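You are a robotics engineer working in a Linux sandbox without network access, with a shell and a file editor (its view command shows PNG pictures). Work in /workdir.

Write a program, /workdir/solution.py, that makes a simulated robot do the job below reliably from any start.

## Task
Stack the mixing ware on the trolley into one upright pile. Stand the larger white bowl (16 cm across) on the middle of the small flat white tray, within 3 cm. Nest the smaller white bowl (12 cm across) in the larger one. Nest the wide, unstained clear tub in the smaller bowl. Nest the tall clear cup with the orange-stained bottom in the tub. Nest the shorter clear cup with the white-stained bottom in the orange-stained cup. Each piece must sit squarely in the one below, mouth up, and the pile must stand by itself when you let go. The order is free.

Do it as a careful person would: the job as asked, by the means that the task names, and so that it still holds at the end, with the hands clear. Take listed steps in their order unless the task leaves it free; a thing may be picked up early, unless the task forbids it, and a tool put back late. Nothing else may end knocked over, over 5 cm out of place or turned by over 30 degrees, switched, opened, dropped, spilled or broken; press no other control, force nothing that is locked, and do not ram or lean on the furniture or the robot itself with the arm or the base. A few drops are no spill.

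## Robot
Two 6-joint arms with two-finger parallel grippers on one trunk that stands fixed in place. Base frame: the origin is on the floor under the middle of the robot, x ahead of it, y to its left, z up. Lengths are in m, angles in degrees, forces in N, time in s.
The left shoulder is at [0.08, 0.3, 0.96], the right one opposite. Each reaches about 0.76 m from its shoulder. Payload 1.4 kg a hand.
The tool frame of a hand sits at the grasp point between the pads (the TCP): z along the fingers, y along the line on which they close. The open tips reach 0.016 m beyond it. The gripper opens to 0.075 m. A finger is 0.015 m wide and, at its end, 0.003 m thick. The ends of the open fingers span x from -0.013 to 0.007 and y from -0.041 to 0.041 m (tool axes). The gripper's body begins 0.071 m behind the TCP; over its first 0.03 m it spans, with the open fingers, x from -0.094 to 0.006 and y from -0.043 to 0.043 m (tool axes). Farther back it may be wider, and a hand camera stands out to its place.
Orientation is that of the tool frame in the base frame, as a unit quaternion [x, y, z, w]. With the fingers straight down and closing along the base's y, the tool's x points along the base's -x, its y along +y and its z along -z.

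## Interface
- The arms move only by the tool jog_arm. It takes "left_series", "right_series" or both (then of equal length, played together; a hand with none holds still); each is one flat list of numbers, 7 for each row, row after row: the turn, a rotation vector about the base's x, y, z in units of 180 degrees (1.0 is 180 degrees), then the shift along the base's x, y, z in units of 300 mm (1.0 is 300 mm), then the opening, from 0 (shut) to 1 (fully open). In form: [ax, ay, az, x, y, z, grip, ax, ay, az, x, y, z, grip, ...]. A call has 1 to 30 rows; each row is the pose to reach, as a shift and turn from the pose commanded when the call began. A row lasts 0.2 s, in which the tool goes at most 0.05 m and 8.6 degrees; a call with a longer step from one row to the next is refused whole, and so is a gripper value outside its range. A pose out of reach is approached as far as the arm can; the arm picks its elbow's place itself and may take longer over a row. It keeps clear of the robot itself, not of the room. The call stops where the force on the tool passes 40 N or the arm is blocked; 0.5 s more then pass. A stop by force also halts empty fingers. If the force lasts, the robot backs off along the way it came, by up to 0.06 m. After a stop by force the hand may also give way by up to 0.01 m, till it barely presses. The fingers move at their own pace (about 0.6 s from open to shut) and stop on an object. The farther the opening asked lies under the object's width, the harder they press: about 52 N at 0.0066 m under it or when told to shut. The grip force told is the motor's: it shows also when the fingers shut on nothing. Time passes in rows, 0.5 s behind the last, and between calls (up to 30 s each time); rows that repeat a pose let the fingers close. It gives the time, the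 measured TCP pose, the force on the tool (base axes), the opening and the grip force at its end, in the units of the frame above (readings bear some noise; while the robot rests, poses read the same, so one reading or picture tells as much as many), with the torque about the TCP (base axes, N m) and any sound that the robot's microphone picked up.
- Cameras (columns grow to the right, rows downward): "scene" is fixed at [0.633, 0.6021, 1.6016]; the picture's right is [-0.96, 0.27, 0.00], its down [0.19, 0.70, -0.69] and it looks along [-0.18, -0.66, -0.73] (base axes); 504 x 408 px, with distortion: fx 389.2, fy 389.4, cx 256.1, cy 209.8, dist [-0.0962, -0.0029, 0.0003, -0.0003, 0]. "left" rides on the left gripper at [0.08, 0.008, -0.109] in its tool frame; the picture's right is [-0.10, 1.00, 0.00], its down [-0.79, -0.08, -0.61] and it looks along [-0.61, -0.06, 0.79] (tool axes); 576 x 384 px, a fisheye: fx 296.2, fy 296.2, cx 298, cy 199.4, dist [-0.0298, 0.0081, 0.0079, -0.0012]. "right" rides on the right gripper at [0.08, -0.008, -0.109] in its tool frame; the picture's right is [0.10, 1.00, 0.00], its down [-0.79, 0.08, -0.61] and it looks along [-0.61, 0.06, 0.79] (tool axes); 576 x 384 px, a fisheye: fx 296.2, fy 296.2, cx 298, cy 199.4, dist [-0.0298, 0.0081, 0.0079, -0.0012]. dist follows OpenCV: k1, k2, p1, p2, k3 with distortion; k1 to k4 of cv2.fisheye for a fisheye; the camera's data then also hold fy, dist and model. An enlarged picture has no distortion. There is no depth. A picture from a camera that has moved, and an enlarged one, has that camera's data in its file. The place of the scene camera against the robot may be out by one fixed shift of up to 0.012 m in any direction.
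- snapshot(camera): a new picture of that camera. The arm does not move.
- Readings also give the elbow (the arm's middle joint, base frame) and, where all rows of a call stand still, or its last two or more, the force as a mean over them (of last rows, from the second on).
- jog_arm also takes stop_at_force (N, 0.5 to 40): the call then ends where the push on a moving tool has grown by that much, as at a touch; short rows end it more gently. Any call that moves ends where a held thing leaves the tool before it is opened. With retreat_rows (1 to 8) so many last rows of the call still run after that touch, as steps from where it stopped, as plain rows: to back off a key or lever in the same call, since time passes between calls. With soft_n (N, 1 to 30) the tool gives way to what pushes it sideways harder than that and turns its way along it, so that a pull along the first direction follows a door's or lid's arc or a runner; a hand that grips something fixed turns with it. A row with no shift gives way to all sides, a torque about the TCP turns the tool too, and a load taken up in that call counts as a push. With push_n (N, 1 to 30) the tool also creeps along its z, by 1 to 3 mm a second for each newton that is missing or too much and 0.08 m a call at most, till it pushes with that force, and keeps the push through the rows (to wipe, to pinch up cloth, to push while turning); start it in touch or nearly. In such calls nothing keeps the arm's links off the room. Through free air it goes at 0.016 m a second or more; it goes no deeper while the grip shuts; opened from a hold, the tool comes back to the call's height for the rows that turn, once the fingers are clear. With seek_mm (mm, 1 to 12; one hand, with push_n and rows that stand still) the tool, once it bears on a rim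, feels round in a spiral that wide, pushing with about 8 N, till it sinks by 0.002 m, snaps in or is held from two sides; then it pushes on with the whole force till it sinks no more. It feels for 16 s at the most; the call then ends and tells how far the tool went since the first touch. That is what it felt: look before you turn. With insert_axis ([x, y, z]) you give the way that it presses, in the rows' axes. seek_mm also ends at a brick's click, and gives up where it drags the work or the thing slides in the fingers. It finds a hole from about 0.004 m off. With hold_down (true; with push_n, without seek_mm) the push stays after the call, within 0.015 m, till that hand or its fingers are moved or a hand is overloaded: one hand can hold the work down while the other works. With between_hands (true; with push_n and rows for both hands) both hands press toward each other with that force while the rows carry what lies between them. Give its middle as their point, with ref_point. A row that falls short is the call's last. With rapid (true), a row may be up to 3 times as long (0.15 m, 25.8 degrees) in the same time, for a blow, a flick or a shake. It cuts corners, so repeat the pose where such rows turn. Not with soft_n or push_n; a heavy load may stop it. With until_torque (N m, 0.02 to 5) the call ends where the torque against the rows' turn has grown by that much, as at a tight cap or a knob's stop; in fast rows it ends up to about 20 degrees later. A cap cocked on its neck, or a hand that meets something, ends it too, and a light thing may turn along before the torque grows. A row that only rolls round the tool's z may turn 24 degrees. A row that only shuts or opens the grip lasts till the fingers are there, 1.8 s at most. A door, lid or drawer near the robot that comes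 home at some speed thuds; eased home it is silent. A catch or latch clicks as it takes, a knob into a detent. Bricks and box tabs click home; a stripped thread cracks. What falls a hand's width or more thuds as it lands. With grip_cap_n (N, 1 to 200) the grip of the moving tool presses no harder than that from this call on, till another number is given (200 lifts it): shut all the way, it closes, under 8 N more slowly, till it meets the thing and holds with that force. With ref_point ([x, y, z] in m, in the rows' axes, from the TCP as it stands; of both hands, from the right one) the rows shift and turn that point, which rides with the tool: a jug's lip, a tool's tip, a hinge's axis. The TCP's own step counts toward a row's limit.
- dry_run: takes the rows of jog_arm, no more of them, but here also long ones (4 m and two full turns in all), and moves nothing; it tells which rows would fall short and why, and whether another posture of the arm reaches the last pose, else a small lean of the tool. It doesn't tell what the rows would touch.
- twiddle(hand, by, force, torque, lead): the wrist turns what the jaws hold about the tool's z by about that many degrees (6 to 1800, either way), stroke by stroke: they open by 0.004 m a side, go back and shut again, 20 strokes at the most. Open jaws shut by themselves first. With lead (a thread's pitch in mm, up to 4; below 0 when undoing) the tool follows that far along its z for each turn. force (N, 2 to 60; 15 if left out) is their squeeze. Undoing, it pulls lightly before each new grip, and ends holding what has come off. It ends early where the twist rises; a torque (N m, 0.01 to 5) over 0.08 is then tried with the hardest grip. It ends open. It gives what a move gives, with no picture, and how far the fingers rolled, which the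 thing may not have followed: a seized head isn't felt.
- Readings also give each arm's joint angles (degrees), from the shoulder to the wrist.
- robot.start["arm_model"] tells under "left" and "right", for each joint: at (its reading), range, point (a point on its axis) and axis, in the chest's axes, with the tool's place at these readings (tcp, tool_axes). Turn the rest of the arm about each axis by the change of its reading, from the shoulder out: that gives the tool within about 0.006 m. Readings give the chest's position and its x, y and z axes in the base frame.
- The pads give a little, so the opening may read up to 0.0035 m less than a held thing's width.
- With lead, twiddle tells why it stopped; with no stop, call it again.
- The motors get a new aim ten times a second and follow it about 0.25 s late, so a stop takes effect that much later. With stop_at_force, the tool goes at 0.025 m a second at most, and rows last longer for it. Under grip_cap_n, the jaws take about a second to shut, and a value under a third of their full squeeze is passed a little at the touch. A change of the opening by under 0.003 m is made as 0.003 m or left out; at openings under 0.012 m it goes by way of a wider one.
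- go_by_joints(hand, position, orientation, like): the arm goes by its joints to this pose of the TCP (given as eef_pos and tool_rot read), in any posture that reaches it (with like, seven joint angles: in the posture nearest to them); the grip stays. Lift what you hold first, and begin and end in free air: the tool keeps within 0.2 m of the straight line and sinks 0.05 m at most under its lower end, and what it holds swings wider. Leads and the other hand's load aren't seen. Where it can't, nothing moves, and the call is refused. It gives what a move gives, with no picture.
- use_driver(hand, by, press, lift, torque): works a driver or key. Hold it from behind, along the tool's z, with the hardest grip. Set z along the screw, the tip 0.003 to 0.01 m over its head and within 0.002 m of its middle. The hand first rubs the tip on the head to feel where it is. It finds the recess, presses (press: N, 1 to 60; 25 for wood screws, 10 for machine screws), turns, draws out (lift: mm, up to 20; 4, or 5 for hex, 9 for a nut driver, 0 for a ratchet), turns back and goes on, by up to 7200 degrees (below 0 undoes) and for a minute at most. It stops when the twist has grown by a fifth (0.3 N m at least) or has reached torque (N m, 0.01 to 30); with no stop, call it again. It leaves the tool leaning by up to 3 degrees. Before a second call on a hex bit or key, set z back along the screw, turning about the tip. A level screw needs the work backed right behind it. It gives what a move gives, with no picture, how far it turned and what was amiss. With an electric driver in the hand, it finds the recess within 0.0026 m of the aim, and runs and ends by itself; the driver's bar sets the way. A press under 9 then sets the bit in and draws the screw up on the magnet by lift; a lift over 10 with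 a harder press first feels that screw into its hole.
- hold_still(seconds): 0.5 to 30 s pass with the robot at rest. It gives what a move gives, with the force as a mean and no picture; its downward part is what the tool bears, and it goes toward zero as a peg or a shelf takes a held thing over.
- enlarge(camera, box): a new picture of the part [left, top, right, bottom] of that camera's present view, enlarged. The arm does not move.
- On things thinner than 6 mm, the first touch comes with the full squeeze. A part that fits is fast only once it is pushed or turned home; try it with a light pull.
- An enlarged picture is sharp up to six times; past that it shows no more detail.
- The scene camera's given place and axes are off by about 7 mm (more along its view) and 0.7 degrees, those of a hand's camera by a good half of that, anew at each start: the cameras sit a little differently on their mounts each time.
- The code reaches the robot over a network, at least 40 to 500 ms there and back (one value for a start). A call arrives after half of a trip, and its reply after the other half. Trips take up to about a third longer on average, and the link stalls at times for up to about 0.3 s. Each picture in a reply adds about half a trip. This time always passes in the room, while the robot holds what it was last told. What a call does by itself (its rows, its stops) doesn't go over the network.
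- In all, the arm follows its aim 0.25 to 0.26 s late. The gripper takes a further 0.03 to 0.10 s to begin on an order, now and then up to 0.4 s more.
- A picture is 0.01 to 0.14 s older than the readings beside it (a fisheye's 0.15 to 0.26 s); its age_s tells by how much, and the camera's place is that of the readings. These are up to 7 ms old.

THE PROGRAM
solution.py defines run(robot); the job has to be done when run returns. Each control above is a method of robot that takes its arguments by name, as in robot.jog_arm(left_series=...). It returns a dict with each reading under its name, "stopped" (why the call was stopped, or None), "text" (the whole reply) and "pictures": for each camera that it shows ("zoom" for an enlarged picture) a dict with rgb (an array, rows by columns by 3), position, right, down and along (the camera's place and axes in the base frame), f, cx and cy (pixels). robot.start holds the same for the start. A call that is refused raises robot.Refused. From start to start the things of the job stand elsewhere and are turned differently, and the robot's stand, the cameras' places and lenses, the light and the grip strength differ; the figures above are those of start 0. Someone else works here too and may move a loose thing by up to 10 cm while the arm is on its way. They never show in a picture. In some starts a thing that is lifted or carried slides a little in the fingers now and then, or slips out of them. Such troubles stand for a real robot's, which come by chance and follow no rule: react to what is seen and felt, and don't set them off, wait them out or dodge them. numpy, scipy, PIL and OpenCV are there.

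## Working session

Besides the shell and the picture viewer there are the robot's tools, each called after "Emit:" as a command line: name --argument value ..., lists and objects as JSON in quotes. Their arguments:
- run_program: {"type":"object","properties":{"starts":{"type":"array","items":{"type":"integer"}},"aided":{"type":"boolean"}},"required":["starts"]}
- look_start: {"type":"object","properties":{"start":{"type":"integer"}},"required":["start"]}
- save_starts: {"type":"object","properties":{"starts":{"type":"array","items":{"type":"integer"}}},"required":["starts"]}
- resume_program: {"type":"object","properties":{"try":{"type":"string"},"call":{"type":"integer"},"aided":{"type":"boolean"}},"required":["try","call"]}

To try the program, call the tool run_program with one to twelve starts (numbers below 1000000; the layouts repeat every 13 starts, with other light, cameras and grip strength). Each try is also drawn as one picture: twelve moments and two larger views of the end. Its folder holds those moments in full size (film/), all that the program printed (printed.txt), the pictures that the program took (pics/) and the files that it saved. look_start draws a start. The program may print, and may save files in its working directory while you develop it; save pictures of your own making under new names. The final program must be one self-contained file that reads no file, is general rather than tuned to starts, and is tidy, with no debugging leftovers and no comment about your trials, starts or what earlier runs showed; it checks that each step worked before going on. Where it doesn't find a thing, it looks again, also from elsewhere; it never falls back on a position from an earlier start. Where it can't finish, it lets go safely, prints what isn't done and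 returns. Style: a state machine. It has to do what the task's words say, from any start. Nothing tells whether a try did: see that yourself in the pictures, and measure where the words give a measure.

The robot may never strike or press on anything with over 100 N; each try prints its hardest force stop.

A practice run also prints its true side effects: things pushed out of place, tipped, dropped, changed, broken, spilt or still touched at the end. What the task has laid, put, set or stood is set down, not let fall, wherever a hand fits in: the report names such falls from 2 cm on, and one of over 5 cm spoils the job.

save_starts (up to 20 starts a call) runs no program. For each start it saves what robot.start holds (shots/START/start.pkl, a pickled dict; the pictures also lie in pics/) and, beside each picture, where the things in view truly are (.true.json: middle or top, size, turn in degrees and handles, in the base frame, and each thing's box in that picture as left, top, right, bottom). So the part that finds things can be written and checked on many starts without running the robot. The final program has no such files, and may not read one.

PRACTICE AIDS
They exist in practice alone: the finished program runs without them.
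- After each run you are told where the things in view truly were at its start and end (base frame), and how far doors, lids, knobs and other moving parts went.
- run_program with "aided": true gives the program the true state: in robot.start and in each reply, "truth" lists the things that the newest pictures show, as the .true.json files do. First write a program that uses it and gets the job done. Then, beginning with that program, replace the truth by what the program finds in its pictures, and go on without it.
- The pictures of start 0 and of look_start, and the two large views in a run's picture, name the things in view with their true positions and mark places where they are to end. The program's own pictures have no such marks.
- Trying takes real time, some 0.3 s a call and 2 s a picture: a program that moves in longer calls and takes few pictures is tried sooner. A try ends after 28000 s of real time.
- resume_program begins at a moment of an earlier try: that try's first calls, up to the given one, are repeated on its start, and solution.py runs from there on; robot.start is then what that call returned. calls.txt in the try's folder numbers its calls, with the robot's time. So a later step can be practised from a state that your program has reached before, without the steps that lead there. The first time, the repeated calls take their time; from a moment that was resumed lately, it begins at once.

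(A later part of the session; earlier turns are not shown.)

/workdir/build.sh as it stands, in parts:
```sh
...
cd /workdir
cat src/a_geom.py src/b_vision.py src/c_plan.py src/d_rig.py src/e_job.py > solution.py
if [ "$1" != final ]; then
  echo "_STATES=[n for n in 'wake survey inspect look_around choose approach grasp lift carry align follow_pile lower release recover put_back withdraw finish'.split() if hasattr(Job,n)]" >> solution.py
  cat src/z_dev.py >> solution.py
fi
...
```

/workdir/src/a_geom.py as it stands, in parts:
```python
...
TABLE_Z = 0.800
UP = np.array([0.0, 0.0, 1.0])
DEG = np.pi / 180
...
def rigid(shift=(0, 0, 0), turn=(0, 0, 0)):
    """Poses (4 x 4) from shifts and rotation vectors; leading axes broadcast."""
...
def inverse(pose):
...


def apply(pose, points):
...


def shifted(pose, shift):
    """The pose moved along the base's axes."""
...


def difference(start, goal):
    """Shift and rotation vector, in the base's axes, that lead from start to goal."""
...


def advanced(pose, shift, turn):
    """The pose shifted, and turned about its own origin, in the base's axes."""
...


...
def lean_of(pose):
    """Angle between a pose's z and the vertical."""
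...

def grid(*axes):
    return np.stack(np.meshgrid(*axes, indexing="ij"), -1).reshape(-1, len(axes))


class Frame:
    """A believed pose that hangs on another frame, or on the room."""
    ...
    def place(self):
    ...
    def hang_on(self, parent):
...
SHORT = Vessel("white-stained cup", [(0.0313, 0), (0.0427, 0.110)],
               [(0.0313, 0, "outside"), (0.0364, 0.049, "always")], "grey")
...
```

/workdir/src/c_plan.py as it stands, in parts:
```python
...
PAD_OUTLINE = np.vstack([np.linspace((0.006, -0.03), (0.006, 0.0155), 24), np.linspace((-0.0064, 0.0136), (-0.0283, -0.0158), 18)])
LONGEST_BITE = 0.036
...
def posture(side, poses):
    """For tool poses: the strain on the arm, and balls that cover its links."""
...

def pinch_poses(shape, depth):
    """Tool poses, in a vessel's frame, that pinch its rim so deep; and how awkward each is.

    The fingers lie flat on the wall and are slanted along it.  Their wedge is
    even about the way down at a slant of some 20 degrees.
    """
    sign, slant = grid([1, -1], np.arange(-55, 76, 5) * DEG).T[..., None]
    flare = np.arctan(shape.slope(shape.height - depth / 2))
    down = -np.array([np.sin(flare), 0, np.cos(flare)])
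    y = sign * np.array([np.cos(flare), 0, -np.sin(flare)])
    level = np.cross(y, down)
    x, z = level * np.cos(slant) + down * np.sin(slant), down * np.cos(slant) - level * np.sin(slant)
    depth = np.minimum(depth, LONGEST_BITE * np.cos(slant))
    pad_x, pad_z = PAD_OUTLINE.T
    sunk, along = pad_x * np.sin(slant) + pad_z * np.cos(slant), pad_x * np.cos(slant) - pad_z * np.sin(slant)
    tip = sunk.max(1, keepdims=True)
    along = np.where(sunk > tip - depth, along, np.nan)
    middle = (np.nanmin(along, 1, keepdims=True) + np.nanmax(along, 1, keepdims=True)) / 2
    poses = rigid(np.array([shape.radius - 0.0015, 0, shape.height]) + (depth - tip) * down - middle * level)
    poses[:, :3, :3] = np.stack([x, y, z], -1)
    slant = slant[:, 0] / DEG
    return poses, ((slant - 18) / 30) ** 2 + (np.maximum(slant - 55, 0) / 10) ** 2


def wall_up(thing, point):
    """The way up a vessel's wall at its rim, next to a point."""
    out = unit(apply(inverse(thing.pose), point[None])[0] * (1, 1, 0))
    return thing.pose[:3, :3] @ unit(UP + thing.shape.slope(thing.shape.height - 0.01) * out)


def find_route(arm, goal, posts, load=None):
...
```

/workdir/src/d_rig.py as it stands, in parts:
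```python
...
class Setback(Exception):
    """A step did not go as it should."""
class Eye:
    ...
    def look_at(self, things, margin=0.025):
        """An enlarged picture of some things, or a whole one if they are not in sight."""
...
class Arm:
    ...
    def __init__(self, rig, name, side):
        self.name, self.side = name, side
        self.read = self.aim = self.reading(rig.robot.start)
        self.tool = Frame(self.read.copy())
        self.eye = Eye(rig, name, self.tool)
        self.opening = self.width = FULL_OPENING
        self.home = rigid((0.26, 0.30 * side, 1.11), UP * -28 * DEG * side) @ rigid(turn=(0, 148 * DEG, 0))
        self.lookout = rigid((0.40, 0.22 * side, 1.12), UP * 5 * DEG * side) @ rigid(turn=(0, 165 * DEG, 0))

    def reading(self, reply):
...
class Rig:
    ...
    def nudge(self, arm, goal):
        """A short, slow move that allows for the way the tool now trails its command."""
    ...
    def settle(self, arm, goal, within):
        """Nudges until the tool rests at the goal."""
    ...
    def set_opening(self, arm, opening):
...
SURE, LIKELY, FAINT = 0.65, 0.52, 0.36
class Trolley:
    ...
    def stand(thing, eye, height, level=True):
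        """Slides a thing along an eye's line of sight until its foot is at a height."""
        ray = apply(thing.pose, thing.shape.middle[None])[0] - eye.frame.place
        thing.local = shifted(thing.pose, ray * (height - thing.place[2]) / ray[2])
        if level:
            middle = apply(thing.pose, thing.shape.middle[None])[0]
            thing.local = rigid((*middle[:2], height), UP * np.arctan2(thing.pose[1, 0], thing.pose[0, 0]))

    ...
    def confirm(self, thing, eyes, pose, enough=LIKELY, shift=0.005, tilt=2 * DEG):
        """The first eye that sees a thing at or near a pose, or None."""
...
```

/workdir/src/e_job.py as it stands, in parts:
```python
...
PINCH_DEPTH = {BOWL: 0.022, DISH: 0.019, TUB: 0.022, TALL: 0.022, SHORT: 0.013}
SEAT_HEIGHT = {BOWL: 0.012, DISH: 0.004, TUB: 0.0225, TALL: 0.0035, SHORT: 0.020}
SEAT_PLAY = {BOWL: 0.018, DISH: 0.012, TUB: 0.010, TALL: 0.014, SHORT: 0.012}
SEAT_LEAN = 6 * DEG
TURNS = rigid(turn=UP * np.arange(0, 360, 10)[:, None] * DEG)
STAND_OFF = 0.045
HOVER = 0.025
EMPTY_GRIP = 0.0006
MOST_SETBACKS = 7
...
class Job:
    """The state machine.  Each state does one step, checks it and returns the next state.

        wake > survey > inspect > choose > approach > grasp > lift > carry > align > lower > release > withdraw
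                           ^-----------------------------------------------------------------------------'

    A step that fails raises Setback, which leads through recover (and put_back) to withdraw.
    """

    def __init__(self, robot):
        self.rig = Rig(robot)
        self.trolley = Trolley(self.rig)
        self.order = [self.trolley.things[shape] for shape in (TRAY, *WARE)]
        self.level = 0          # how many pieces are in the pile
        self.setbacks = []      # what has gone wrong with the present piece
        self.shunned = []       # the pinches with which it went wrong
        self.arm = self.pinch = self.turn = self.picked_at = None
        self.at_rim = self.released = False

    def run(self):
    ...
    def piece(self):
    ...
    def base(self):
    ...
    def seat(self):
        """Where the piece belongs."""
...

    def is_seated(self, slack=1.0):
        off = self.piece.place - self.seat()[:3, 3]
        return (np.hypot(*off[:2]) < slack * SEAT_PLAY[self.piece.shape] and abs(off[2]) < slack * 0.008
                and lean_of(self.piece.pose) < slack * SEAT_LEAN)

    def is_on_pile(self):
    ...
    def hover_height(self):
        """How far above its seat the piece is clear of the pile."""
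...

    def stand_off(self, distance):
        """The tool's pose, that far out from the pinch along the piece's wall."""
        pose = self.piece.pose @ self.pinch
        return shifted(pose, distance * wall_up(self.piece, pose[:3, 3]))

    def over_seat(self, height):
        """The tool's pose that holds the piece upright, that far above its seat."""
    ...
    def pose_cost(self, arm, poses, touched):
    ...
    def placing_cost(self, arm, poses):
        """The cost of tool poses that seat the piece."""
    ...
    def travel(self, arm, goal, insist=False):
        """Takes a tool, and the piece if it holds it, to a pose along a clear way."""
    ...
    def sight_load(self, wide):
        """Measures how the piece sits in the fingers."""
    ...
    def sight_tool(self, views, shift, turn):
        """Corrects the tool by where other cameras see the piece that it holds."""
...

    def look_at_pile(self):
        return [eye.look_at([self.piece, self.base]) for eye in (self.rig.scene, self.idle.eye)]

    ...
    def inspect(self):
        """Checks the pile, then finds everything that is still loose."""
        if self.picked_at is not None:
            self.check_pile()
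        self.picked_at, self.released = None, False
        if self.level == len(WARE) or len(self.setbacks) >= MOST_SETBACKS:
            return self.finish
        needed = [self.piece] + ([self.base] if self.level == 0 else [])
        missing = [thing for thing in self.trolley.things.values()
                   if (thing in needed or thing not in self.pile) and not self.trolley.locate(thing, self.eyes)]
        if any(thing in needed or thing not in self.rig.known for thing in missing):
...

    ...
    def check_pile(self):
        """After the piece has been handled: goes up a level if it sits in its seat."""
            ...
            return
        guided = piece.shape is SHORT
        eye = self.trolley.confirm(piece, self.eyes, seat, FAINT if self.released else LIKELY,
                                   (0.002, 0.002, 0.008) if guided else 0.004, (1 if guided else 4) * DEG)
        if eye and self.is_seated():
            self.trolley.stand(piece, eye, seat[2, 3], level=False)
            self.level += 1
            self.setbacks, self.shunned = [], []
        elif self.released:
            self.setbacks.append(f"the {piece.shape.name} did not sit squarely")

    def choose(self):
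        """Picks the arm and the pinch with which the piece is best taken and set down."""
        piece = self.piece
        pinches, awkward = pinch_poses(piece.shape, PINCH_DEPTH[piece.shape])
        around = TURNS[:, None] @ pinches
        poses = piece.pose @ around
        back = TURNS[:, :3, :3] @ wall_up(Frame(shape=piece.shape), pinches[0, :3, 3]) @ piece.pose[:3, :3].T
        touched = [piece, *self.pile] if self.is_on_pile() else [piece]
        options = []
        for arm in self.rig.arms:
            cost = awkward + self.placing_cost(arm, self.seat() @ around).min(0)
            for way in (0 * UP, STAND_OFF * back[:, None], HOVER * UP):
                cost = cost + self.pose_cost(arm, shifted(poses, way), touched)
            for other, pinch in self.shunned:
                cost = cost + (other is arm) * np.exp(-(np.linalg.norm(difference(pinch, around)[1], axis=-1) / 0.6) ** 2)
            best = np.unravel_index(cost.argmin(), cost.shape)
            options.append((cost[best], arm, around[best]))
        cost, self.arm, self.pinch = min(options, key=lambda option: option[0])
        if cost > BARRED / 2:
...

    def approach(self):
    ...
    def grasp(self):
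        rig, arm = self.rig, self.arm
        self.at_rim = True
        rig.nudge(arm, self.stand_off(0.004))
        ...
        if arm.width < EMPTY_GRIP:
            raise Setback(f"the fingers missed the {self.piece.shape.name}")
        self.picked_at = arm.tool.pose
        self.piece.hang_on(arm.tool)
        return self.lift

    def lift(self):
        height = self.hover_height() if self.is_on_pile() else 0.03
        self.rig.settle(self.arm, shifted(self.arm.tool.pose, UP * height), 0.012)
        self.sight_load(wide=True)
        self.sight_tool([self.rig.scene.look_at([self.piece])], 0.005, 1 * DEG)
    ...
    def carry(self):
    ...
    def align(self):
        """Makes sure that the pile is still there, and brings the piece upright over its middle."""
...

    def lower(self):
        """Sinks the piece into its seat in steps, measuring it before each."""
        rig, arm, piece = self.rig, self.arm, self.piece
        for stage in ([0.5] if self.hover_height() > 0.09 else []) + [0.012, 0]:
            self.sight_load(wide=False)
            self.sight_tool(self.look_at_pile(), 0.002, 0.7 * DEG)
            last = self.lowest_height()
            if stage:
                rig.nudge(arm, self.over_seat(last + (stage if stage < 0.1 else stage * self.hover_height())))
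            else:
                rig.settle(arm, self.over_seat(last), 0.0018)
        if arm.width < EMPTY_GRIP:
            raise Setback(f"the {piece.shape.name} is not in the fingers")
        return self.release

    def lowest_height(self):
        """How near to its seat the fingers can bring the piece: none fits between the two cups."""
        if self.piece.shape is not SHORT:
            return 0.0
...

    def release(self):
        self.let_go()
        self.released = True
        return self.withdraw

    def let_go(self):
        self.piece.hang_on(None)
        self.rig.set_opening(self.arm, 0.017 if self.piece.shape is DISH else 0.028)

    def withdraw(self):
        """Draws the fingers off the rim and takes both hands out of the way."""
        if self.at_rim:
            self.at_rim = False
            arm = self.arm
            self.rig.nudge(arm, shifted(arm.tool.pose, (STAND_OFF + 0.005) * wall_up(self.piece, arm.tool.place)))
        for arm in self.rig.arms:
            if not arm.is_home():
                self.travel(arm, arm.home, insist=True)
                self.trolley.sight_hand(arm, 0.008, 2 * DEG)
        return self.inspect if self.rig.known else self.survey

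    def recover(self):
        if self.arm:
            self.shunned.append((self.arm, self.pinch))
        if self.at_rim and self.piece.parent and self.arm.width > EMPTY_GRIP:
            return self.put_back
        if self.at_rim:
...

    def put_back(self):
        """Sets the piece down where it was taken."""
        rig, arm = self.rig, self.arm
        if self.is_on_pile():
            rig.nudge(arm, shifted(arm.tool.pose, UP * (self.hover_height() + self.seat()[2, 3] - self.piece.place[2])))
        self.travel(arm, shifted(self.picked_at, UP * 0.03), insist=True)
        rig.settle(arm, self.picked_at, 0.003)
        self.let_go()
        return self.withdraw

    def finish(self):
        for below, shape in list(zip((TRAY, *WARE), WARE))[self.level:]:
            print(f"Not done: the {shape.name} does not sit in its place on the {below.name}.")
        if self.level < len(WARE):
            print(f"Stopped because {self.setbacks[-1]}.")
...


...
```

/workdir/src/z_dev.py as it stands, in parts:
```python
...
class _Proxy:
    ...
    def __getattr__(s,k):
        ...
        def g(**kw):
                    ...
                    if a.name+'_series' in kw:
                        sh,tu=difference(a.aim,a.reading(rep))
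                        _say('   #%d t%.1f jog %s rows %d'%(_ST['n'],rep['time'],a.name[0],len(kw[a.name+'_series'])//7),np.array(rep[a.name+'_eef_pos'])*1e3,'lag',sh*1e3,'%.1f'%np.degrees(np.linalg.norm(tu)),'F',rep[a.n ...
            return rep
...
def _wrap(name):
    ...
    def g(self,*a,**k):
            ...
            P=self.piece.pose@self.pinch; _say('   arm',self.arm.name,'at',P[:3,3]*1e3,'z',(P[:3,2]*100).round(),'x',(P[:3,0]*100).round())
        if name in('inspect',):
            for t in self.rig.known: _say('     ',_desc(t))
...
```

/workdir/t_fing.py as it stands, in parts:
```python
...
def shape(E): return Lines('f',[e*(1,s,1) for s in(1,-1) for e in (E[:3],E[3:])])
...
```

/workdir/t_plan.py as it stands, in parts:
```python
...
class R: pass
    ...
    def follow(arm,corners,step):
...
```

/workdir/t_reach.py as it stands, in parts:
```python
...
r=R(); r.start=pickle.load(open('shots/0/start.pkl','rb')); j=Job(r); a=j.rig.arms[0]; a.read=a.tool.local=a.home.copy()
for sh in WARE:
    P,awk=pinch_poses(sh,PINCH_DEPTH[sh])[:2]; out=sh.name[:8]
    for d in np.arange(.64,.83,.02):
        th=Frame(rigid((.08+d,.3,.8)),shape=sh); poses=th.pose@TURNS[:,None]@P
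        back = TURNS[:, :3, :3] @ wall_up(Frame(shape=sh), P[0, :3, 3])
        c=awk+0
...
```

```bash
cd /workdir; python3 - <<'E'
s=open('src/c_plan.py').read()
a=s.index('def pinch_poses'); b=s.index('def wall_up')
s=s[:a]+'''def pinch_poses(shape, depth):
    """Ways to pinch a vessel's rim so deep: the tool in the vessel's frame with open jaws
    and with shut ones, and how awkward each way is.

    The pads lie flat on the wall and are slanted along it; their wedge is even
    about the way down at a slant of some 20 degrees.  For more reach the open
    jaws may lean outward: the vessel then tips up into them as they shut.
    """
    sign, slant, lean = grid([1, -1], np.arange(-55, 76, 5) * DEG, np.array([0, 12, 24]) * DEG).T[..., None]
    flare = np.arctan(shape.slope(shape.height - depth / 2))
    down = -np.array([np.sin(flare), 0, np.cos(flare)])
    y = sign * np.array([np.cos(flare), 0, -np.sin(flare)])
    level = np.cross(y, down)
    x, z = level * np.cos(slant) + down * np.sin(slant), down * np.cos(slant) - level * np.sin(slant)
    depth = np.minimum(depth, LONGEST_BITE * np.cos(slant))
    pad_x, pad_z = PAD_OUTLINE.T
    sunk, along = pad_x * np.sin(slant) + pad_z * np.cos(slant), pad_x * np.cos(slant) - pad_z * np.sin(slant)
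    tip = sunk.max(1, keepdims=True)
    along = np.where(sunk > tip - depth, along, np.nan)
    middle = (np.nanmin(along, 1, keepdims=True) + np.nanmax(along, 1, keepdims=True)) / 2
    rim = np.array([shape.radius - 0.0015, 0, shape.height])
    shut = rigid(rim + (depth - tip) * down - middle * level)
    shut[:, :3, :3] = np.stack([x, y, z], -1)
    pivot = rim + depth / 2 * down
    opened = rigid(pivot, lean * (0, 1, 0)) @ rigid(-pivot) @ shut
    slant, lean = slant[:, 0] / DEG, lean[:, 0] / DEG
    return opened, shut, ((slant - 18) / 30) ** 2 + (np.maximum(slant - 55, 0) / 10) ** 2 + lean / 6


'''+s[b:]
open('src/c_plan.py','w').write(s)

s=open('src/d_rig.py').read()
s=s.replace("rigid((0.40, 0.22 * side, 1.12), UP * 5 * DEG * side) @ rigid(turn=(0, 165 * DEG, 0))","rigid((0.46, 0.24 * side, 1.11), UP * -10 * DEG * side) @ rigid(turn=(0, 143 * DEG, 0))")
open('src/d_rig.py','w').write(s)

s=open('src/e_job.py').read()
s=s.replace('''SEAT_LEAN = 6 * DEG
''','''SEAT_LEAN = 6 * DEG
CUP_CATCH = 0.022  # how far above its seat the shorter cup may catch in the taller one
''')
s=s.replace('''        self.arm = self.pinch = self.turn = self.picked_at = None
        self.at_rim = self.released = False
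''','''        self.spot = None        # where on the trolley it was taken from
        self.arm = None         # the arm that handles it
        self.pinch = None       # the open tool at its rim, in its frame
        self.grip = None        # the shut tool, likewise
        self.turn = None        # how it is turned on the pile
        self.twists = 0
        self.at_rim = self.handled = self.released = False
''')
s=s.replace('''        off = self.piece.place - self.seat()[:3, 3]
        return (np.hypot(*off[:2]) < slack * SEAT_PLAY[self.piece.shape] and abs(off[2]) < slack * 0.008
                and lean_of(self.piece.pose) < slack * SEAT_LEAN)
''','''        shape, off = self.piece.shape, self.piece.place - self.seat()[:3, 3]
        return (np.hypot(*off[:2]) < SEAT_PLAY[shape] and lean_of(self.piece.pose) < SEAT_LEAN
                and -0.008 < off[2] < 0.008 + CUP_CATCH * (shape is SHORT))
''').replace("def is_seated(self, slack=1.0):","def is_seated(self):")
s=s.replace('''    def stand_off(self, distance):''','''    def lift_height(self):
        """How far the piece has to rise straight up to be free."""
        return self.hover_height() + self.seat()[2, 3] - self.piece.place[2] if self.is_on_pile() else 0.03

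    def stand_off(self, distance):''')
s=s.replace('''        if self.picked_at is not None:
            self.check_pile()
        self.picked_at, self.released = None, False
''','''        if self.handled:
            self.check_pile()
        self.handled = self.released = False
''')
s=s.replace('''        guided = piece.shape is SHORT
        eye = self.trolley.confirm(piece, self.eyes, seat, FAINT if self.released else LIKELY,
                                   (0.002, 0.002, 0.008) if guided else 0.004, (1 if guided else 4) * DEG)
        if eye and self.is_seated():
            self.trolley.stand(piece, eye, seat[2, 3], level=False)
            self.level += 1
            self.setbacks, self.shunned = [], []
''','''        eye = self.sight_seat(self.eyes)
        if eye and self.is_seated():
            if piece.shape is not SHORT:
                self.trolley.stand(piece, eye, seat[2, 3], level=False)
            self.level += 1
            self.setbacks, self.shunned, self.spot = [], [], None
''')
s=s.replace('''    def look_at_pile(self):''','''    def sight_seat(self, eyes):
        """Looks for the piece in its seat.  Gives the eye that sees it there, or None."""
        if self.piece.shape is SHORT:
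            pose = self.base.pose @ rigid(UP * (SEAT_HEIGHT[SHORT] + CUP_CATCH / 2))
            return self.trolley.confirm(self.piece, eyes, pose, 0.9 * FAINT, (0.001, 0.001, 0.01), 0.7 * DEG)
        return self.trolley.confirm(self.piece, eyes, self.seat(), FAINT if self.released else LIKELY, 0.004, 4 * DEG)

    def look_at_pile(self):''')
s=s.replace('''        pinches, awkward = pinch_poses(piece.shape, PINCH_DEPTH[piece.shape])
        around = TURNS[:, None] @ pinches
        poses = piece.pose @ around
        back = TURNS[:, :3, :3] @ wall_up(Frame(shape=piece.shape), pinches[0, :3, 3]) @ piece.pose[:3, :3].T
''','''        opened, shut, awkward = pinch_poses(piece.shape, PINCH_DEPTH[piece.shape])
        pinches, grips = TURNS[:, None] @ opened, TURNS[:, None] @ shut
        poses = piece.pose @ pinches
        back = TURNS[:, :3, :3] @ wall_up(Frame(shape=piece.shape), UP + (1, 0, 0)) @ piece.pose[:3, :3].T
''')
s=s.replace('''self.seat() @ around).min(0)
            for way in (0 * UP, STAND_OFF * back[:, None], HOVER * UP):''','''self.seat() @ grips).min(0)
            for way in (0 * UP, STAND_OFF * back[:, None], self.lift_height() * UP):''')
s=s.replace("difference(pinch, around)","difference(pinch, pinches)")
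s=s.replace('''            options.append((cost[best], arm, around[best]))
        cost, self.arm, self.pinch = min(''','''            options.append((cost[best], arm, pinches[best], grips[best]))
        cost, self.arm, self.pinch, self.grip = min(''')
s=s.replace('''        self.picked_at = arm.tool.pose
        self.piece.hang_on(arm.tool)
        return self.lift

    def lift(self):
        height = self.hover_height() if self.is_on_pile() else 0.03
        self.rig.settle(self.arm, shifted(self.arm.tool.pose, UP * height), 0.012)
''','''        if self.spot is None or not self.is_on_pile():
            self.spot = rigid((*apply(piece.pose, piece.shape.middle[None])[0, :2], TABLE_Z))
        piece.local = piece.pose @ self.pinch @ inverse(self.grip)
        piece.hang_on(arm.tool)
        self.handled = True
        return self.lift

    def lift(self):
        self.rig.settle(self.arm, shifted(self.arm.tool.pose, UP * self.lift_height()), 0.012)
''')
s=s.replace('''        rig, arm = self.rig, self.arm
        self.at_rim = True''','''        rig, arm, piece = self.rig, self.arm, self.piece
        self.at_rim = True''').replace('''missed the {self.piece.shape.name}''','''missed the {piece.shape.name}''')
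a=s.index('    def lower(self):'); b=s.index('    def lowest_height')
s=s[:a]+'''    def lower(self):
        """Sinks the piece towards its seat by one step, after measuring it."""
        rig, arm = self.rig, self.arm
        self.sight_load(wide=False)
        self.sight_tool(self.look_at_pile(), 0.002, 0.7 * DEG)
        lowest = self.lowest_height()
        left = self.piece.place[2] - self.seat()[2, 3] - lowest
        if left > 0.025:
            rig.nudge(arm, self.over_seat(lowest + max(0.012, left - 0.05)))
            if self.piece.place[2] - self.seat()[2, 3] - lowest > left - 0.002:
                self.setbacks.append(f"the {self.piece.shape.name} does not go down")
            return self.lower if len(self.setbacks) < MOST_SETBACKS else self.put_back
        rig.settle(arm, self.over_seat(lowest), 0.0018)
        if arm.width < EMPTY_GRIP:
            raise Setback(f"the {self.piece.shape.name} is not in the fingers")
        return self.release

'''+s[b:]
s=s.replace('''        self.released = True
        return self.withdraw
''','''        self.released = True
        if self.piece.shape is SHORT and self.twists < 2 and self.sight_seat(self.eyes):
            if self.piece.place[2] - self.seat()[2, 3] > 0.7 * CUP_CATCH:
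                return self.twist
        return self.withdraw

    def twist(self):
        """The cup has caught above its seat: eases it up and turns it a little, so that it can slide home."""
        rig, arm = self.rig, self.arm
        self.twists += 1
        rig.set_opening(arm, 0.0)
        if arm.width < EMPTY_GRIP:
            self.let_go()
            return self.withdraw
        self.piece.hang_on(arm.tool)
        self.turn = self.piece.pose.copy()
        self.turn[:3, 3] = 0
        height = self.piece.place[2] - self.seat()[2, 3] + 0.012
        rig.settle(arm, self.over_seat(height), 0.005)
        turns = rigid(turn=UP * np.array([[17], [-17]]) * DEG) @ rigid(turn=UP * yaw_of(self.turn))
        self.turn = turns[self.placing_cost(arm, self.seat() @ turns @ inverse(self.piece.local)).argmin()]
        rig.follow(arm, [advanced(self.over_seat(height * part), *difference(arm.read, arm.aim)) for part in (1,)], 0.004)
        return self.lower
''')
a=s.index('    def put_back(self):'); b=s.index('    def finish')
s=s[:a]+'''    def put_back(self):
        """Stands the piece on the trolley where it was taken."""
        rig, arm = self.rig, self.arm
        if self.is_on_pile():
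            rig.nudge(arm, shifted(arm.tool.pose, UP * max(self.lift_height(), 0)))
        poses = self.spot @ TURNS @ inverse(self.piece.local)
        cost = self.pose_cost(arm, poses, []) + 0.3 * np.linalg.norm(difference(arm.tool.pose, poses)[1], axis=-1) ** 2
        self.travel(arm, shifted(poses[cost.argmin()], UP * 0.03), insist=True)
        self.sight_tool([rig.scene.look_at([self.piece])], 0.006, 1.5 * DEG)
        rig.settle(arm, poses[cost.argmin()], 0.003)
        self.let_go()
        return self.withdraw

'''+s[b:]
# tidy twist
s=s.replace('''        self.turn = self.piece.pose.copy()
        self.turn[:3, 3] = 0
        height = self.piece.place[2] - self.seat()[2, 3] + 0.012
        rig.settle(arm, self.over_seat(height), 0.005)
        turns = rigid(turn=UP * np.array([[17], [-17]]) * DEG) @ rigid(turn=UP * yaw_of(self.turn))
        self.turn = turns[self.placing_cost(arm, self.seat() @ turns @ inverse(self.piece.local)).argmin()]
        rig.follow(arm, [advanced(self.over_seat(height * part), *difference(arm.read, arm.aim)) for part in (1,)], 0.004)
        return self.lower
''','''        rig.settle(arm, shifted(arm.tool.pose, UP * 0.014), 0.005)
        height = self.piece.place[2] - self.seat()[2, 3]
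        turns = rigid(turn=UP * (yaw_of(self.piece.pose) + np.array([[17], [-17]]) * DEG))
        self.turn = turns[self.placing_cost(arm, self.seat() @ turns @ inverse(self.piece.local)).argmin()]
        rig.settle(arm, self.over_seat(height), 0.003)
        return self.lower
''')
s=s.replace('''        wake > survey > inspect > choose > approach > grasp > lift > carry > align > lower > release > withdraw
                           ^-----------------------------------------------------------------------------'
''','''    After wake and survey, each piece goes through
        inspect, choose, approach, grasp, lift, carry, align, lower, release, withdraw.''')
open('src/e_job.py','w').write(s)

s=open('src/a_geom.py').read()
s=s.replace('''def grid(*axes):''','''def yaw_of(pose):
    return np.arctan2(pose[1, 0], pose[0, 0])


def grid(*axes):''')
open('src/a_geom.py','w').write(s)
s=open('src/d_rig.py').read()
s=s.replace("UP * np.arctan2(thing.pose[1, 0], thing.pose[0, 0]))","UP * yaw_of(thing.pose))")
open('src/d_rig.py','w').write(s)

s=open('src/z_dev.py').read()
s=s.replace("sh,tu=difference(a.aim,a.reading(rep))","r=np.array(kw[a.name+'_series'][-7:]); sh,tu=difference(advanced(a.aim,r[3:6]*.3,r[:3]*np.pi),a.reading(rep))")
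s=s.replace("""*[v for kk,v in rep.items() if""","""*[str(v)[:70] for kk,v in rep.items() if""")
s=s.replace("""        if name in('inspect',):""","""        if name in('twist','follow_pile','look_around'): print(name,self.level)
        if name in('inspect',):""")
open('src/z_dev.py','w').write(s)
E
sed -i "s/lower release recover/lower release twist recover/" build.sh; ./build.sh; sed -i 's/P,awk=pinch_poses(sh,PINCH_DEPTH\[sh\])\[:2\]/P,_,awk=pinch_poses(sh,PINCH_DEPTH[sh])/; s/wall_up(Frame(shape=sh), P\[0, :3, 3\])/wall_up(Frame(shape=sh), UP+(1,0,0))/' t_reach.py; cat >> t_reach.py <<'E'
print(posture(1,a.lookout)[0],posture(1,a.home)[0])
E
python3 t_reach.py; python3 t_plan.py | cut -c1-150 | head -4
```

```text
larger b | 0.64 0.1 t31 | 0.66 0.2 t34 | 0.68 0.5 t42 | 0.70 1.1 t50 | 0.72 2.5 t54 | 0.74 3.4 t52 | 0.76 4.7 t53 | 0.78 7.0 t65 | 0.80 -- | 0.82 --
smaller  | 0.64 0.7 t42 | 0.66 1.2 t46 | 0.68 2.4 t51 | 0.70 3.7 t50 | 0.72 5.1 t52 | 0.74 6.9 t59 | 0.76 -- | 0.78 -- | 0.80 -- | 0.82 --
clear tu | 0.64 1.0 t46 | 0.66 1.5 t51 | 0.68 2.0 t56 | 0.70 3.0 t61 | 0.72 4.8 t65 | 0.74 7.0 t66 | 0.76 10.6 t74 | 0.78 -- | 0.80 -- | 0.82 --
orange-s | 0.64 1.7 t55 | 0.66 2.4 t60 | 0.68 3.7 t65 | 0.70 5.7 t70 | 0.72 8.2 t68 | 0.74 12.6 t77 | 0.76 -- | 0.78 -- | 0.80 -- | 0.82 --
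white-st | 0.64 1.4 t50 | 0.66 1.8 t55 | 0.68 2.7 t60 | 0.70 4.2 t65 | 0.72 7.0 t64 | 0.74 10.5 t73 | 0.76 -- | 0.78 -- | 0.80 -- | 0.82 --
0.0 0.6059117662040912
0 | l t50 s 40 51 52h 85 51 | l t24 s 19 40 33h115 51 | r t22 s 20 35 36h114 56 | r t45 s 45 40 32h181 40 | l t45 s 45 35 34h228 38 9s
1 | l t31 s 18 50 34h 47 66 | l t24 s 19 39 40h124 52 | r t22 s 20 45 31h119 59 | r t45 s 45 40 38h196 44 | l t50 s 50 38 36h234 51 9s
2 | l t31 s 18 47 39h 52 40 | l t24 s 19 45 40h124 62 | r t22 s 20 37 37h115 54 | r t35 s 35 50 39h200 41 | l t50 s 50 38 36h233 47 8s
3 | l t46 s 36 40 37h 85 62 | l t24 s 19 45 38h124 61 | r t22 s 20 43 37h118 42 | r t45 s 45 40 34h185 38 | l t50 s 50 38 34h229 47 8s
```

Emit:
run_program --starts '[4,6,7,8,9,11]' --aided true

```text
start 4: the program ran to its end; ended at 206 s after 216 calls; force stops 0; side effects: none; picture: runs/007_start4/film.png
truly, at the start (base frame, m): mixing bowl middle [0.633, 0.056, 0.826], turned 162.0 degrees; mixing tray middle [0.36, 0.069, 0.806], turned -162.0 degrees; weighing dish middle [0.42, 0.25, 0.823], turned 90.0 degrees; clear tub middle [0.42, -0.13, 0.85], turned 90.0 degrees; mixing cup middle [0.56, -0.11, 0.87], turned 90.0 degrees; mixing cup middle [0.649, 0.309, 0.855], turned -129.0 degrees; paint tube middle [0.45, -0.314, 0.812], turned -171.0 degrees; paint tube middle [0.448, -0.234, 0.812], turned 173.0 degrees; flat brush middle [0.317, -0.326, 0.805], turned 94.0 degrees; flat brush middle [0.404, 0.385, 0.905], turned -92.0 degrees; flat brush middle [0.393, 0.386, 0.898], turned -93.0 degrees; paint tube middle [0.482, -0.392, 0.812], turned -173.0 degrees; brush tin middle [0.384, 0.403, 0.862], turned 90.0 degrees; paint tube middle [0.504, -0.47, 0.812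], turned 151.0 degrees; paint tube middle [0.725, -0.29, 0.816], turned 176.0 degrees; palette tray middle [0.718, -0.321, 0.812], turned 93.0 degrees
truly, at the end (base frame, m): mixing bowl middle [0.36, 0.068, 0.838], turned 161.0 degrees; mixing tray middle [0.36, 0.069, 0.806], turned -162.0 degrees; weighing dish middle [0.36, 0.065, 0.839], turned 92.0 degrees; clear tub middle [0.36, 0.065, 0.889], turned 89.0 degrees; mixing cup middle [0.361, 0.064, 0.912], turned 68.0 degrees; mixing cup middle [0.361, 0.064, 0.917], turned -148.0 degrees; flat brush middle [0.361, 0.386, 0.912], turned -96.0 degrees; round brush middle [0.382, 0.381, 0.906], turned -94.0 degrees; flat brush middle [0.372, 0.388, 0.896], turned -95.0 degrees; flat brush middle [0.404, 0.385, 0.905], turned -92.0 degrees; flat brush middle [0.393, 0.386, 0.898], turned -93.0 degrees; brush tin middle [0.384, 0.403, 0.862], turned 90.0 degrees; flat brush middle [0.317, -0.326, 0.805], turned 94.0 degrees; paint tube middle [0.45, -0.314, 0.812], turned -171.0 degrees; paint tube middle [0.448, -0.234, 0.812], turned 173.0 degrees; paint tube middle [0.482, -0.392, 0.812], turned -173.0 degrees
SB approach 3 the orange-stained cup is not where it was

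start 6: the program ran to its end; ended at 219 s after 224 calls; force stops 0; side effects: none; picture: runs/007_start6/film.png
truly, at the start (base frame, m): mixing bowl middle [0.721, 0.092, 0.826], turned 124.0 degrees; mixing tray middle [0.463, 0.095, 0.806], turned -2.0 degrees; weighing dish middle [0.47, 0.25, 0.823], turned 90.0 degrees; clear tub middle [0.47, -0.13, 0.85], turned 90.0 degrees; mixing cup middle [0.61, -0.11, 0.87], turned 90.0 degrees; mixing cup middle [0.726, 0.266, 0.855], turned -168.0 degrees; flat brush middle [0.367, -0.326, 0.805], turned 94.0 degrees; paint tube middle [0.5, -0.314, 0.812], turned -171.0 degrees; flat brush middle [0.411, 0.386, 0.912], turned -96.0 degrees; paint tube middle [0.498, -0.234, 0.812], turned 173.0 degrees; flat brush middle [0.422, 0.388, 0.896], turned -95.0 degrees; round brush middle [0.432, 0.381, 0.906], turned -94.0 degrees; flat brush middle [0.443, 0.386, 0.898], turned -93.0 degrees; brush tin middle [0.434, 0.403, 0.862], turned 90.0 degrees; flat brush middle [0.454, 0.385, 0.905], turned -92.0 degrees; paint tube middle [0.532, -0.392, 0.812], turned -173.0 degrees
truly, at the end (base frame, m): mixing bowl middle [0.464, 0.095, 0.838], turned 124.0 degrees; mixing tray middle [0.463, 0.095, 0.806], turned -2.0 degrees; weighing dish middle [0.464, 0.095, 0.839], turned 95.0 degrees; clear tub middle [0.464, 0.095, 0.889], turned 91.0 degrees; mixing cup middle [0.465, 0.097, 0.912], turned 152.0 degrees; mixing cup middle [0.465, 0.097, 0.917], turned -172.0 degrees; flat brush middle [0.41, 0.386, 0.911], turned -90.0 degrees; round brush middle [0.432, 0.381, 0.906], turned -94.0 degrees; flat brush middle [0.422, 0.388, 0.896], turned -95.0 degrees; flat brush middle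 [0.443, 0.386, 0.898], turned -93.0 degrees; flat brush middle [0.454, 0.385, 0.905], turned -91.0 degrees; flat brush middle [0.367, -0.326, 0.805], turned 94.0 degrees; brush tin middle [0.434, 0.403, 0.862], turned 90.0 degrees; paint tube middle [0.5, -0.314, 0.812], turned -171.0 degrees; paint tube middle [0.498, -0.234, 0.812], turned 173.0 degrees; paint tube middle [0.532, -0.392, 0.812], turned -173.0 degrees
SB approach 2 the clear tub is not where it was

start 7: the program ran to its end; ended at 194 s after 212 calls; force stops 0; side effects: none; picture: runs/007_start7/film.png
truly, at the start (base frame, m): mixing bowl middle [0.734, 0.033, 0.826], turned -85.0 degrees; mixing tray middle [0.494, 0.016, 0.806], turned -163.0 degrees; weighing dish middle [0.52, 0.2, 0.823], turned 90.0 degrees; clear tub middle [0.52, -0.18, 0.85], turned 90.0 degrees; mixing cup middle [0.66, -0.16, 0.87], turned 90.0 degrees; mixing cup middle [0.705, 0.218, 0.855], turned -113.0 degrees; flat brush middle [0.417, -0.376, 0.805], turned 94.0 degrees; flat brush middle [0.461, 0.336, 0.912], turned -96.0 degrees; paint tube middle [0.548, -0.284, 0.812], turned 173.0 degrees; flat brush middle [0.472, 0.338, 0.896], turned -95.0 degrees; paint tube middle [0.55, -0.364, 0.812], turned -171.0 degrees; round brush middle [0.482, 0.331, 0.906], turned -94.0 degrees; brush tin middle [0.484, 0.353, 0.862], turned 90.0 degrees; flat brush middle [0.493, 0.336, 0.898], turned -93.0 degrees; flat brush middle [0.504, 0.335, 0.905], turned -92.0 degrees; paint tube middle [0.582, -0.442, 0.812], turned -173.0 degrees
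truly, at the end (base frame, m): mixing bowl middle [0.493, 0.014, 0.838], turned -87.0 degrees; mixing tray middle [0.494, 0.016, 0.806], turned -163.0 degrees; weighing dish middle [0.494, 0.012, 0.839], turned 93.0 degrees; clear tub middle [0.494, 0.012, 0.889], turned 131.0 degrees; mixing cup middle [0.493, 0.014, 0.912], turned 121.0 degrees; mixing cup middle [0.493, 0.014, 0.917], turned -131.0 degrees; flat brush middle [0.461, 0.336, 0.912], turned -96.0 degrees; flat brush middle [0.472, 0.338, 0.896], turned -95.0 degrees; round brush middle [0.482, 0.331, 0.906], turned -94.0 degrees; flat brush middle [0.493, 0.336, 0.898], turned -93.0 degrees; flat brush middle [0.504, 0.335, 0.905], turned -92.0 degrees; brush tin middle [0.484, 0.353, 0.862], turned 90.0 degrees; flat brush middle [0.417, -0.376, 0.805], turned 94.0 degrees; paint tube middle [0.548, -0.284, 0.812], turned 173.0 degrees; paint tube middle [0.55, -0.364, 0.812], turned -171.0 degrees

start 8: the program ran to its end; ended at 223 s after 218 calls; force stops 0; side effects: none; picture: runs/007_start8/film.png
truly, at the start (base frame, m): mixing bowl middle [0.705, 0.023, 0.826], turned 173.0 degrees; mixing tray middle [0.411, -0.023, 0.806], turned -177.0 degrees; weighing dish middle [0.476, 0.181, 0.823], turned -9.0 degrees; clear tub middle [0.52, -0.18, 0.85], turned 90.0 degrees; mixing cup middle [0.66, -0.16, 0.87], turned 90.0 degrees; mixing cup middle [0.676, 0.209, 0.855], turned -119.0 degrees; flat brush middle [0.417, -0.376, 0.805], turned 94.0 degrees; flat brush middle [0.461, 0.336, 0.912], turned -96.0 degrees; paint tube middle [0.548, -0.284, 0.812], turned 173.0 degrees; flat brush middle [0.472, 0.338, 0.896], turned -95.0 degrees; paint tube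 middle [0.55, -0.364, 0.812], turned -171.0 degrees; round brush middle [0.482, 0.331, 0.906], turned -94.0 degrees; brush tin middle [0.484, 0.353, 0.862], turned 90.0 degrees; flat brush middle [0.493, 0.336, 0.898], turned -93.0 degrees; flat brush middle [0.504, 0.335, 0.905], turned -92.0 degrees; paint tube middle [0.582, -0.442, 0.812], turned -173.0 degrees
truly, at the end (base frame, m): mixing bowl middle [0.411, -0.024, 0.838], turned 173.0 degrees; mixing tray middle [0.411, -0.023, 0.806], turned -177.0 degrees; weighing dish middle [0.411, -0.025, 0.839], turned -39.0 degrees; clear tub middle [0.41, -0.025, 0.889], turned 101.0 degrees; mixing cup middle [0.412, -0.022, 0.913], turned 92.0 degrees; mixing cup middle [0.412, -0.022, 0.917], turned -160.0 degrees; flat brush middle [0.461, 0.336, 0.912], turned -96.0 degrees; flat brush middle [0.472, 0.338, 0.896], turned -95.0 degrees; round brush middle [0.482, 0.331, 0.906], turned -94.0 degrees; flat brush middle [0.493, 0.336, 0.898], turned -93.0 degrees; flat brush middle [0.504, 0.335, 0.905], turned -92.0 degrees; brush tin middle [0.484, 0.353, 0.862], turned 90.0 degrees; flat brush middle [0.417, -0.376, 0.805], turned 94.0 degrees; paint tube middle [0.548, -0.284, 0.812], turned 173.0 degrees; paint tube middle [0.55, -0.364, 0.812], turned -171.0 degrees
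SB approach 1 the smaller bowl is not where it was

start 9: the program ran to its end; ended at 280 s after 203 calls; force stops 0; side effects: none; picture: runs/007_start9/film.png
truly, at the start (base frame, m): mixing bowl middle [0.684, 0.07, 0.826], turned -86.0 degrees; mixing tray middle [0.444, 0.074, 0.806], turned -92.0 degrees; weighing dish middle [0.47, 0.25, 0.823], turned 90.0 degrees; clear tub middle [0.47, -0.13, 0.85], turned 90.0 degrees; mixing cup middle [0.614, -0.077, 0.87], turned 88.0 degrees; mixing cup middle [0.637, 0.26, 0.855], turned -59.0 degrees; flat brush middle [0.367, -0.326, 0.805], turned 94.0 degrees; paint tube middle [0.5, -0.314, 0.812], turned -171.0 degrees; flat brush middle [0.411, 0.386, 0.912], turned -96.0 degrees; paint tube middle [0.498, -0.234, 0.812], turned 173.0 degrees; flat brush middle [0.422, 0.388, 0.896], turned -95.0 degrees; round brush middle [0.432, 0.381, 0.906], turned -94.0 degrees; flat brush middle [0.443, 0.386, 0.898], turned -93.0 degrees; brush tin middle [0.434, 0.403, 0.862], turned 90.0 degrees; flat brush middle [0.454, 0.385, 0.905], turned -92.0 degrees; paint tube middle [0.532, -0.392, 0.812], turned -173.0 degrees
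truly, at the end (base frame, m): mixing bowl middle [0.444, 0.074, 0.838], turned -86.0 degrees; mixing tray middle [0.444, 0.074, 0.806], turned -92.0 degrees; weighing dish middle [0.444, 0.072, 0.839], turned 93.0 degrees; clear tub middle [0.444, 0.072, 0.889], turned 80.0 degrees; mixing cup middle [0.448, 0.072, 0.913], turned 120.0 degrees; mixing cup middle [0.448, 0.072, 0.917], turned -96.0 degrees; flat brush middle [0.41, 0.387, 0.911], turned -92.0 degrees; round brush middle [0.432, 0.381, 0.906], turned -94.0 degrees; flat brush middle [0.422, 0.388, 0.896], turned -95.0 degrees; flat brush middle [0.443, 0.386, 0.898], turned -93.0 degrees; flat brush middle [0.454, 0.385, 0.905], turned -92.0 degrees; flat brush middle [0.367, -0.326, 0.805], turned 94.0 degrees; brush tin middle [0.434, 0.403, 0.862], turned 90.0 degrees; paint tube middle [0.5, -0.314, 0.812], turned -171.0 degrees; paint tube middle [0.498, -0.234, 0.812], turned 173.0 degrees; paint tube middle [0.532, -0.392, 0.812], turned -173.0 degrees

start 11: the program ran to its end; ended at 485 s after 386 calls; force stops 0; side effects: none; picture: runs/007_start11/film.png
truly, at the start (base frame, m): mixing bowl middle [0.714, 0.017, 0.826], turned 95.0 degrees; mixing tray middle [0.486, 0.008, 0.806], turned 23.0 degrees; weighing dish middle [0.536, 0.194, 0.823], turned -90.0 degrees; clear tub middle [0.52, -0.18, 0.85], turned 90.0 degrees; mixing cup middle [0.66, -0.16, 0.87], turned 90.0 degrees; mixing cup middle [0.725, 0.188, 0.855], turned -110.0 degrees; flat brush middle [0.417, -0.376, 0.805], turned 94.0 degrees; flat brush middle [0.461, 0.336, 0.912], turned -96.0 degrees; paint tube middle [0.548, -0.284, 0.812], turned 173.0 degrees; flat brush middle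 [0.472, 0.338, 0.896], turned -95.0 degrees; paint tube middle [0.55, -0.364, 0.812], turned -171.0 degrees; round brush middle [0.482, 0.331, 0.906], turned -94.0 degrees; brush tin middle [0.484, 0.353, 0.862], turned 90.0 degrees; flat brush middle [0.493, 0.336, 0.898], turned -93.0 degrees; flat brush middle [0.504, 0.335, 0.905], turned -92.0 degrees; paint tube middle [0.582, -0.442, 0.812], turned -173.0 degrees
truly, at the end (base frame, m): mixing bowl middle [0.488, 0.009, 0.838], turned 105.0 degrees; mixing tray middle [0.486, 0.008, 0.806], turned 23.0 degrees; weighing dish middle [0.488, 0.009, 0.839], turned -87.0 degrees; clear tub middle [0.488, 0.009, 0.889], turned 130.0 degrees; mixing cup middle [0.492, 0.01, 0.913], turned 98.0 degrees; mixing cup middle [0.492, 0.01, 0.917], turned -118.0 degrees; flat brush middle [0.461, 0.336, 0.912], turned -96.0 degrees; flat brush middle [0.472, 0.338, 0.896], turned -95.0 degrees; round brush middle [0.482, 0.331, 0.906], turned -94.0 degrees; flat brush middle [0.493, 0.336, 0.898], turned -93.0 degrees; flat brush middle [0.504, 0.335, 0.905], turned -92.0 degrees; brush tin middle [0.484, 0.353, 0.862], turned 90.0 degrees; flat brush middle [0.417, -0.376, 0.805], turned 94.0 degrees; paint tube middle [0.548, -0.284, 0.812], turned 173.0 degrees; paint tube middle [0.55, -0.364, 0.812], turned -171.0 degrees
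SB carry 3 the orange-stained cup cannot be set down as it is held
twist 4
twist 4
look_around 4
look_around 4
Not done: the white-stained cup does not sit in its place on the orange-stained cup.
Stopped because the white-stained cup is nowhere to be seen.
```

```bash
cd /workdir; cat > sq.sh <<'E'
#!/bin/bash
# state sequence of runs, nominal cycles folded
for d in runs/$1; do echo -n "${d#runs/}: "; grep '^==\|^!!' $d/dev.txt | awk '{if($1=="!!") printf "!! "; else printf "%s%s ",$2,$4}' | sed -E 's/(lower[0-9] )+/lower /g; s/inspect([0-9]) choose[0-9] approach[0-9] grasp[0-9] lift[0-9] carry[0-9] align[0-9] lower release[0-9] withdraw[0-9]/./g; s/wake0 survey0//' | cut -c1-420; echo; done | grep .
E
chmod +x sq.sh; ./sq.sh '007*'
```

```text
007_start11:  . . . inspect2 choose3 approach3 grasp3 lift3 carry3 !! recover3 put_back3 withdraw3 . inspect3 choose4 approach4 grasp4 lift4 carry4 align4 lower release4 twist4 lower release4 twist4 lower release4 withdraw4 inspect4 look_around4 inspect4 look_around4 inspect4 finish4 
007_start4:  . . . inspect2 choose3 approach3 !! recover3 withdraw3 . . inspect4 finish5 
007_start6:  . . inspect1 choose2 approach2 !! recover2 withdraw2 . . . inspect4 finish5 
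007_start7:  . . . . . inspect4 finish5 
007_start8:  . inspect0 choose1 approach1 !! recover1 withdraw1 . . . . inspect4 finish5 
007_start9:  . . . . . inspect4 finish5 
```

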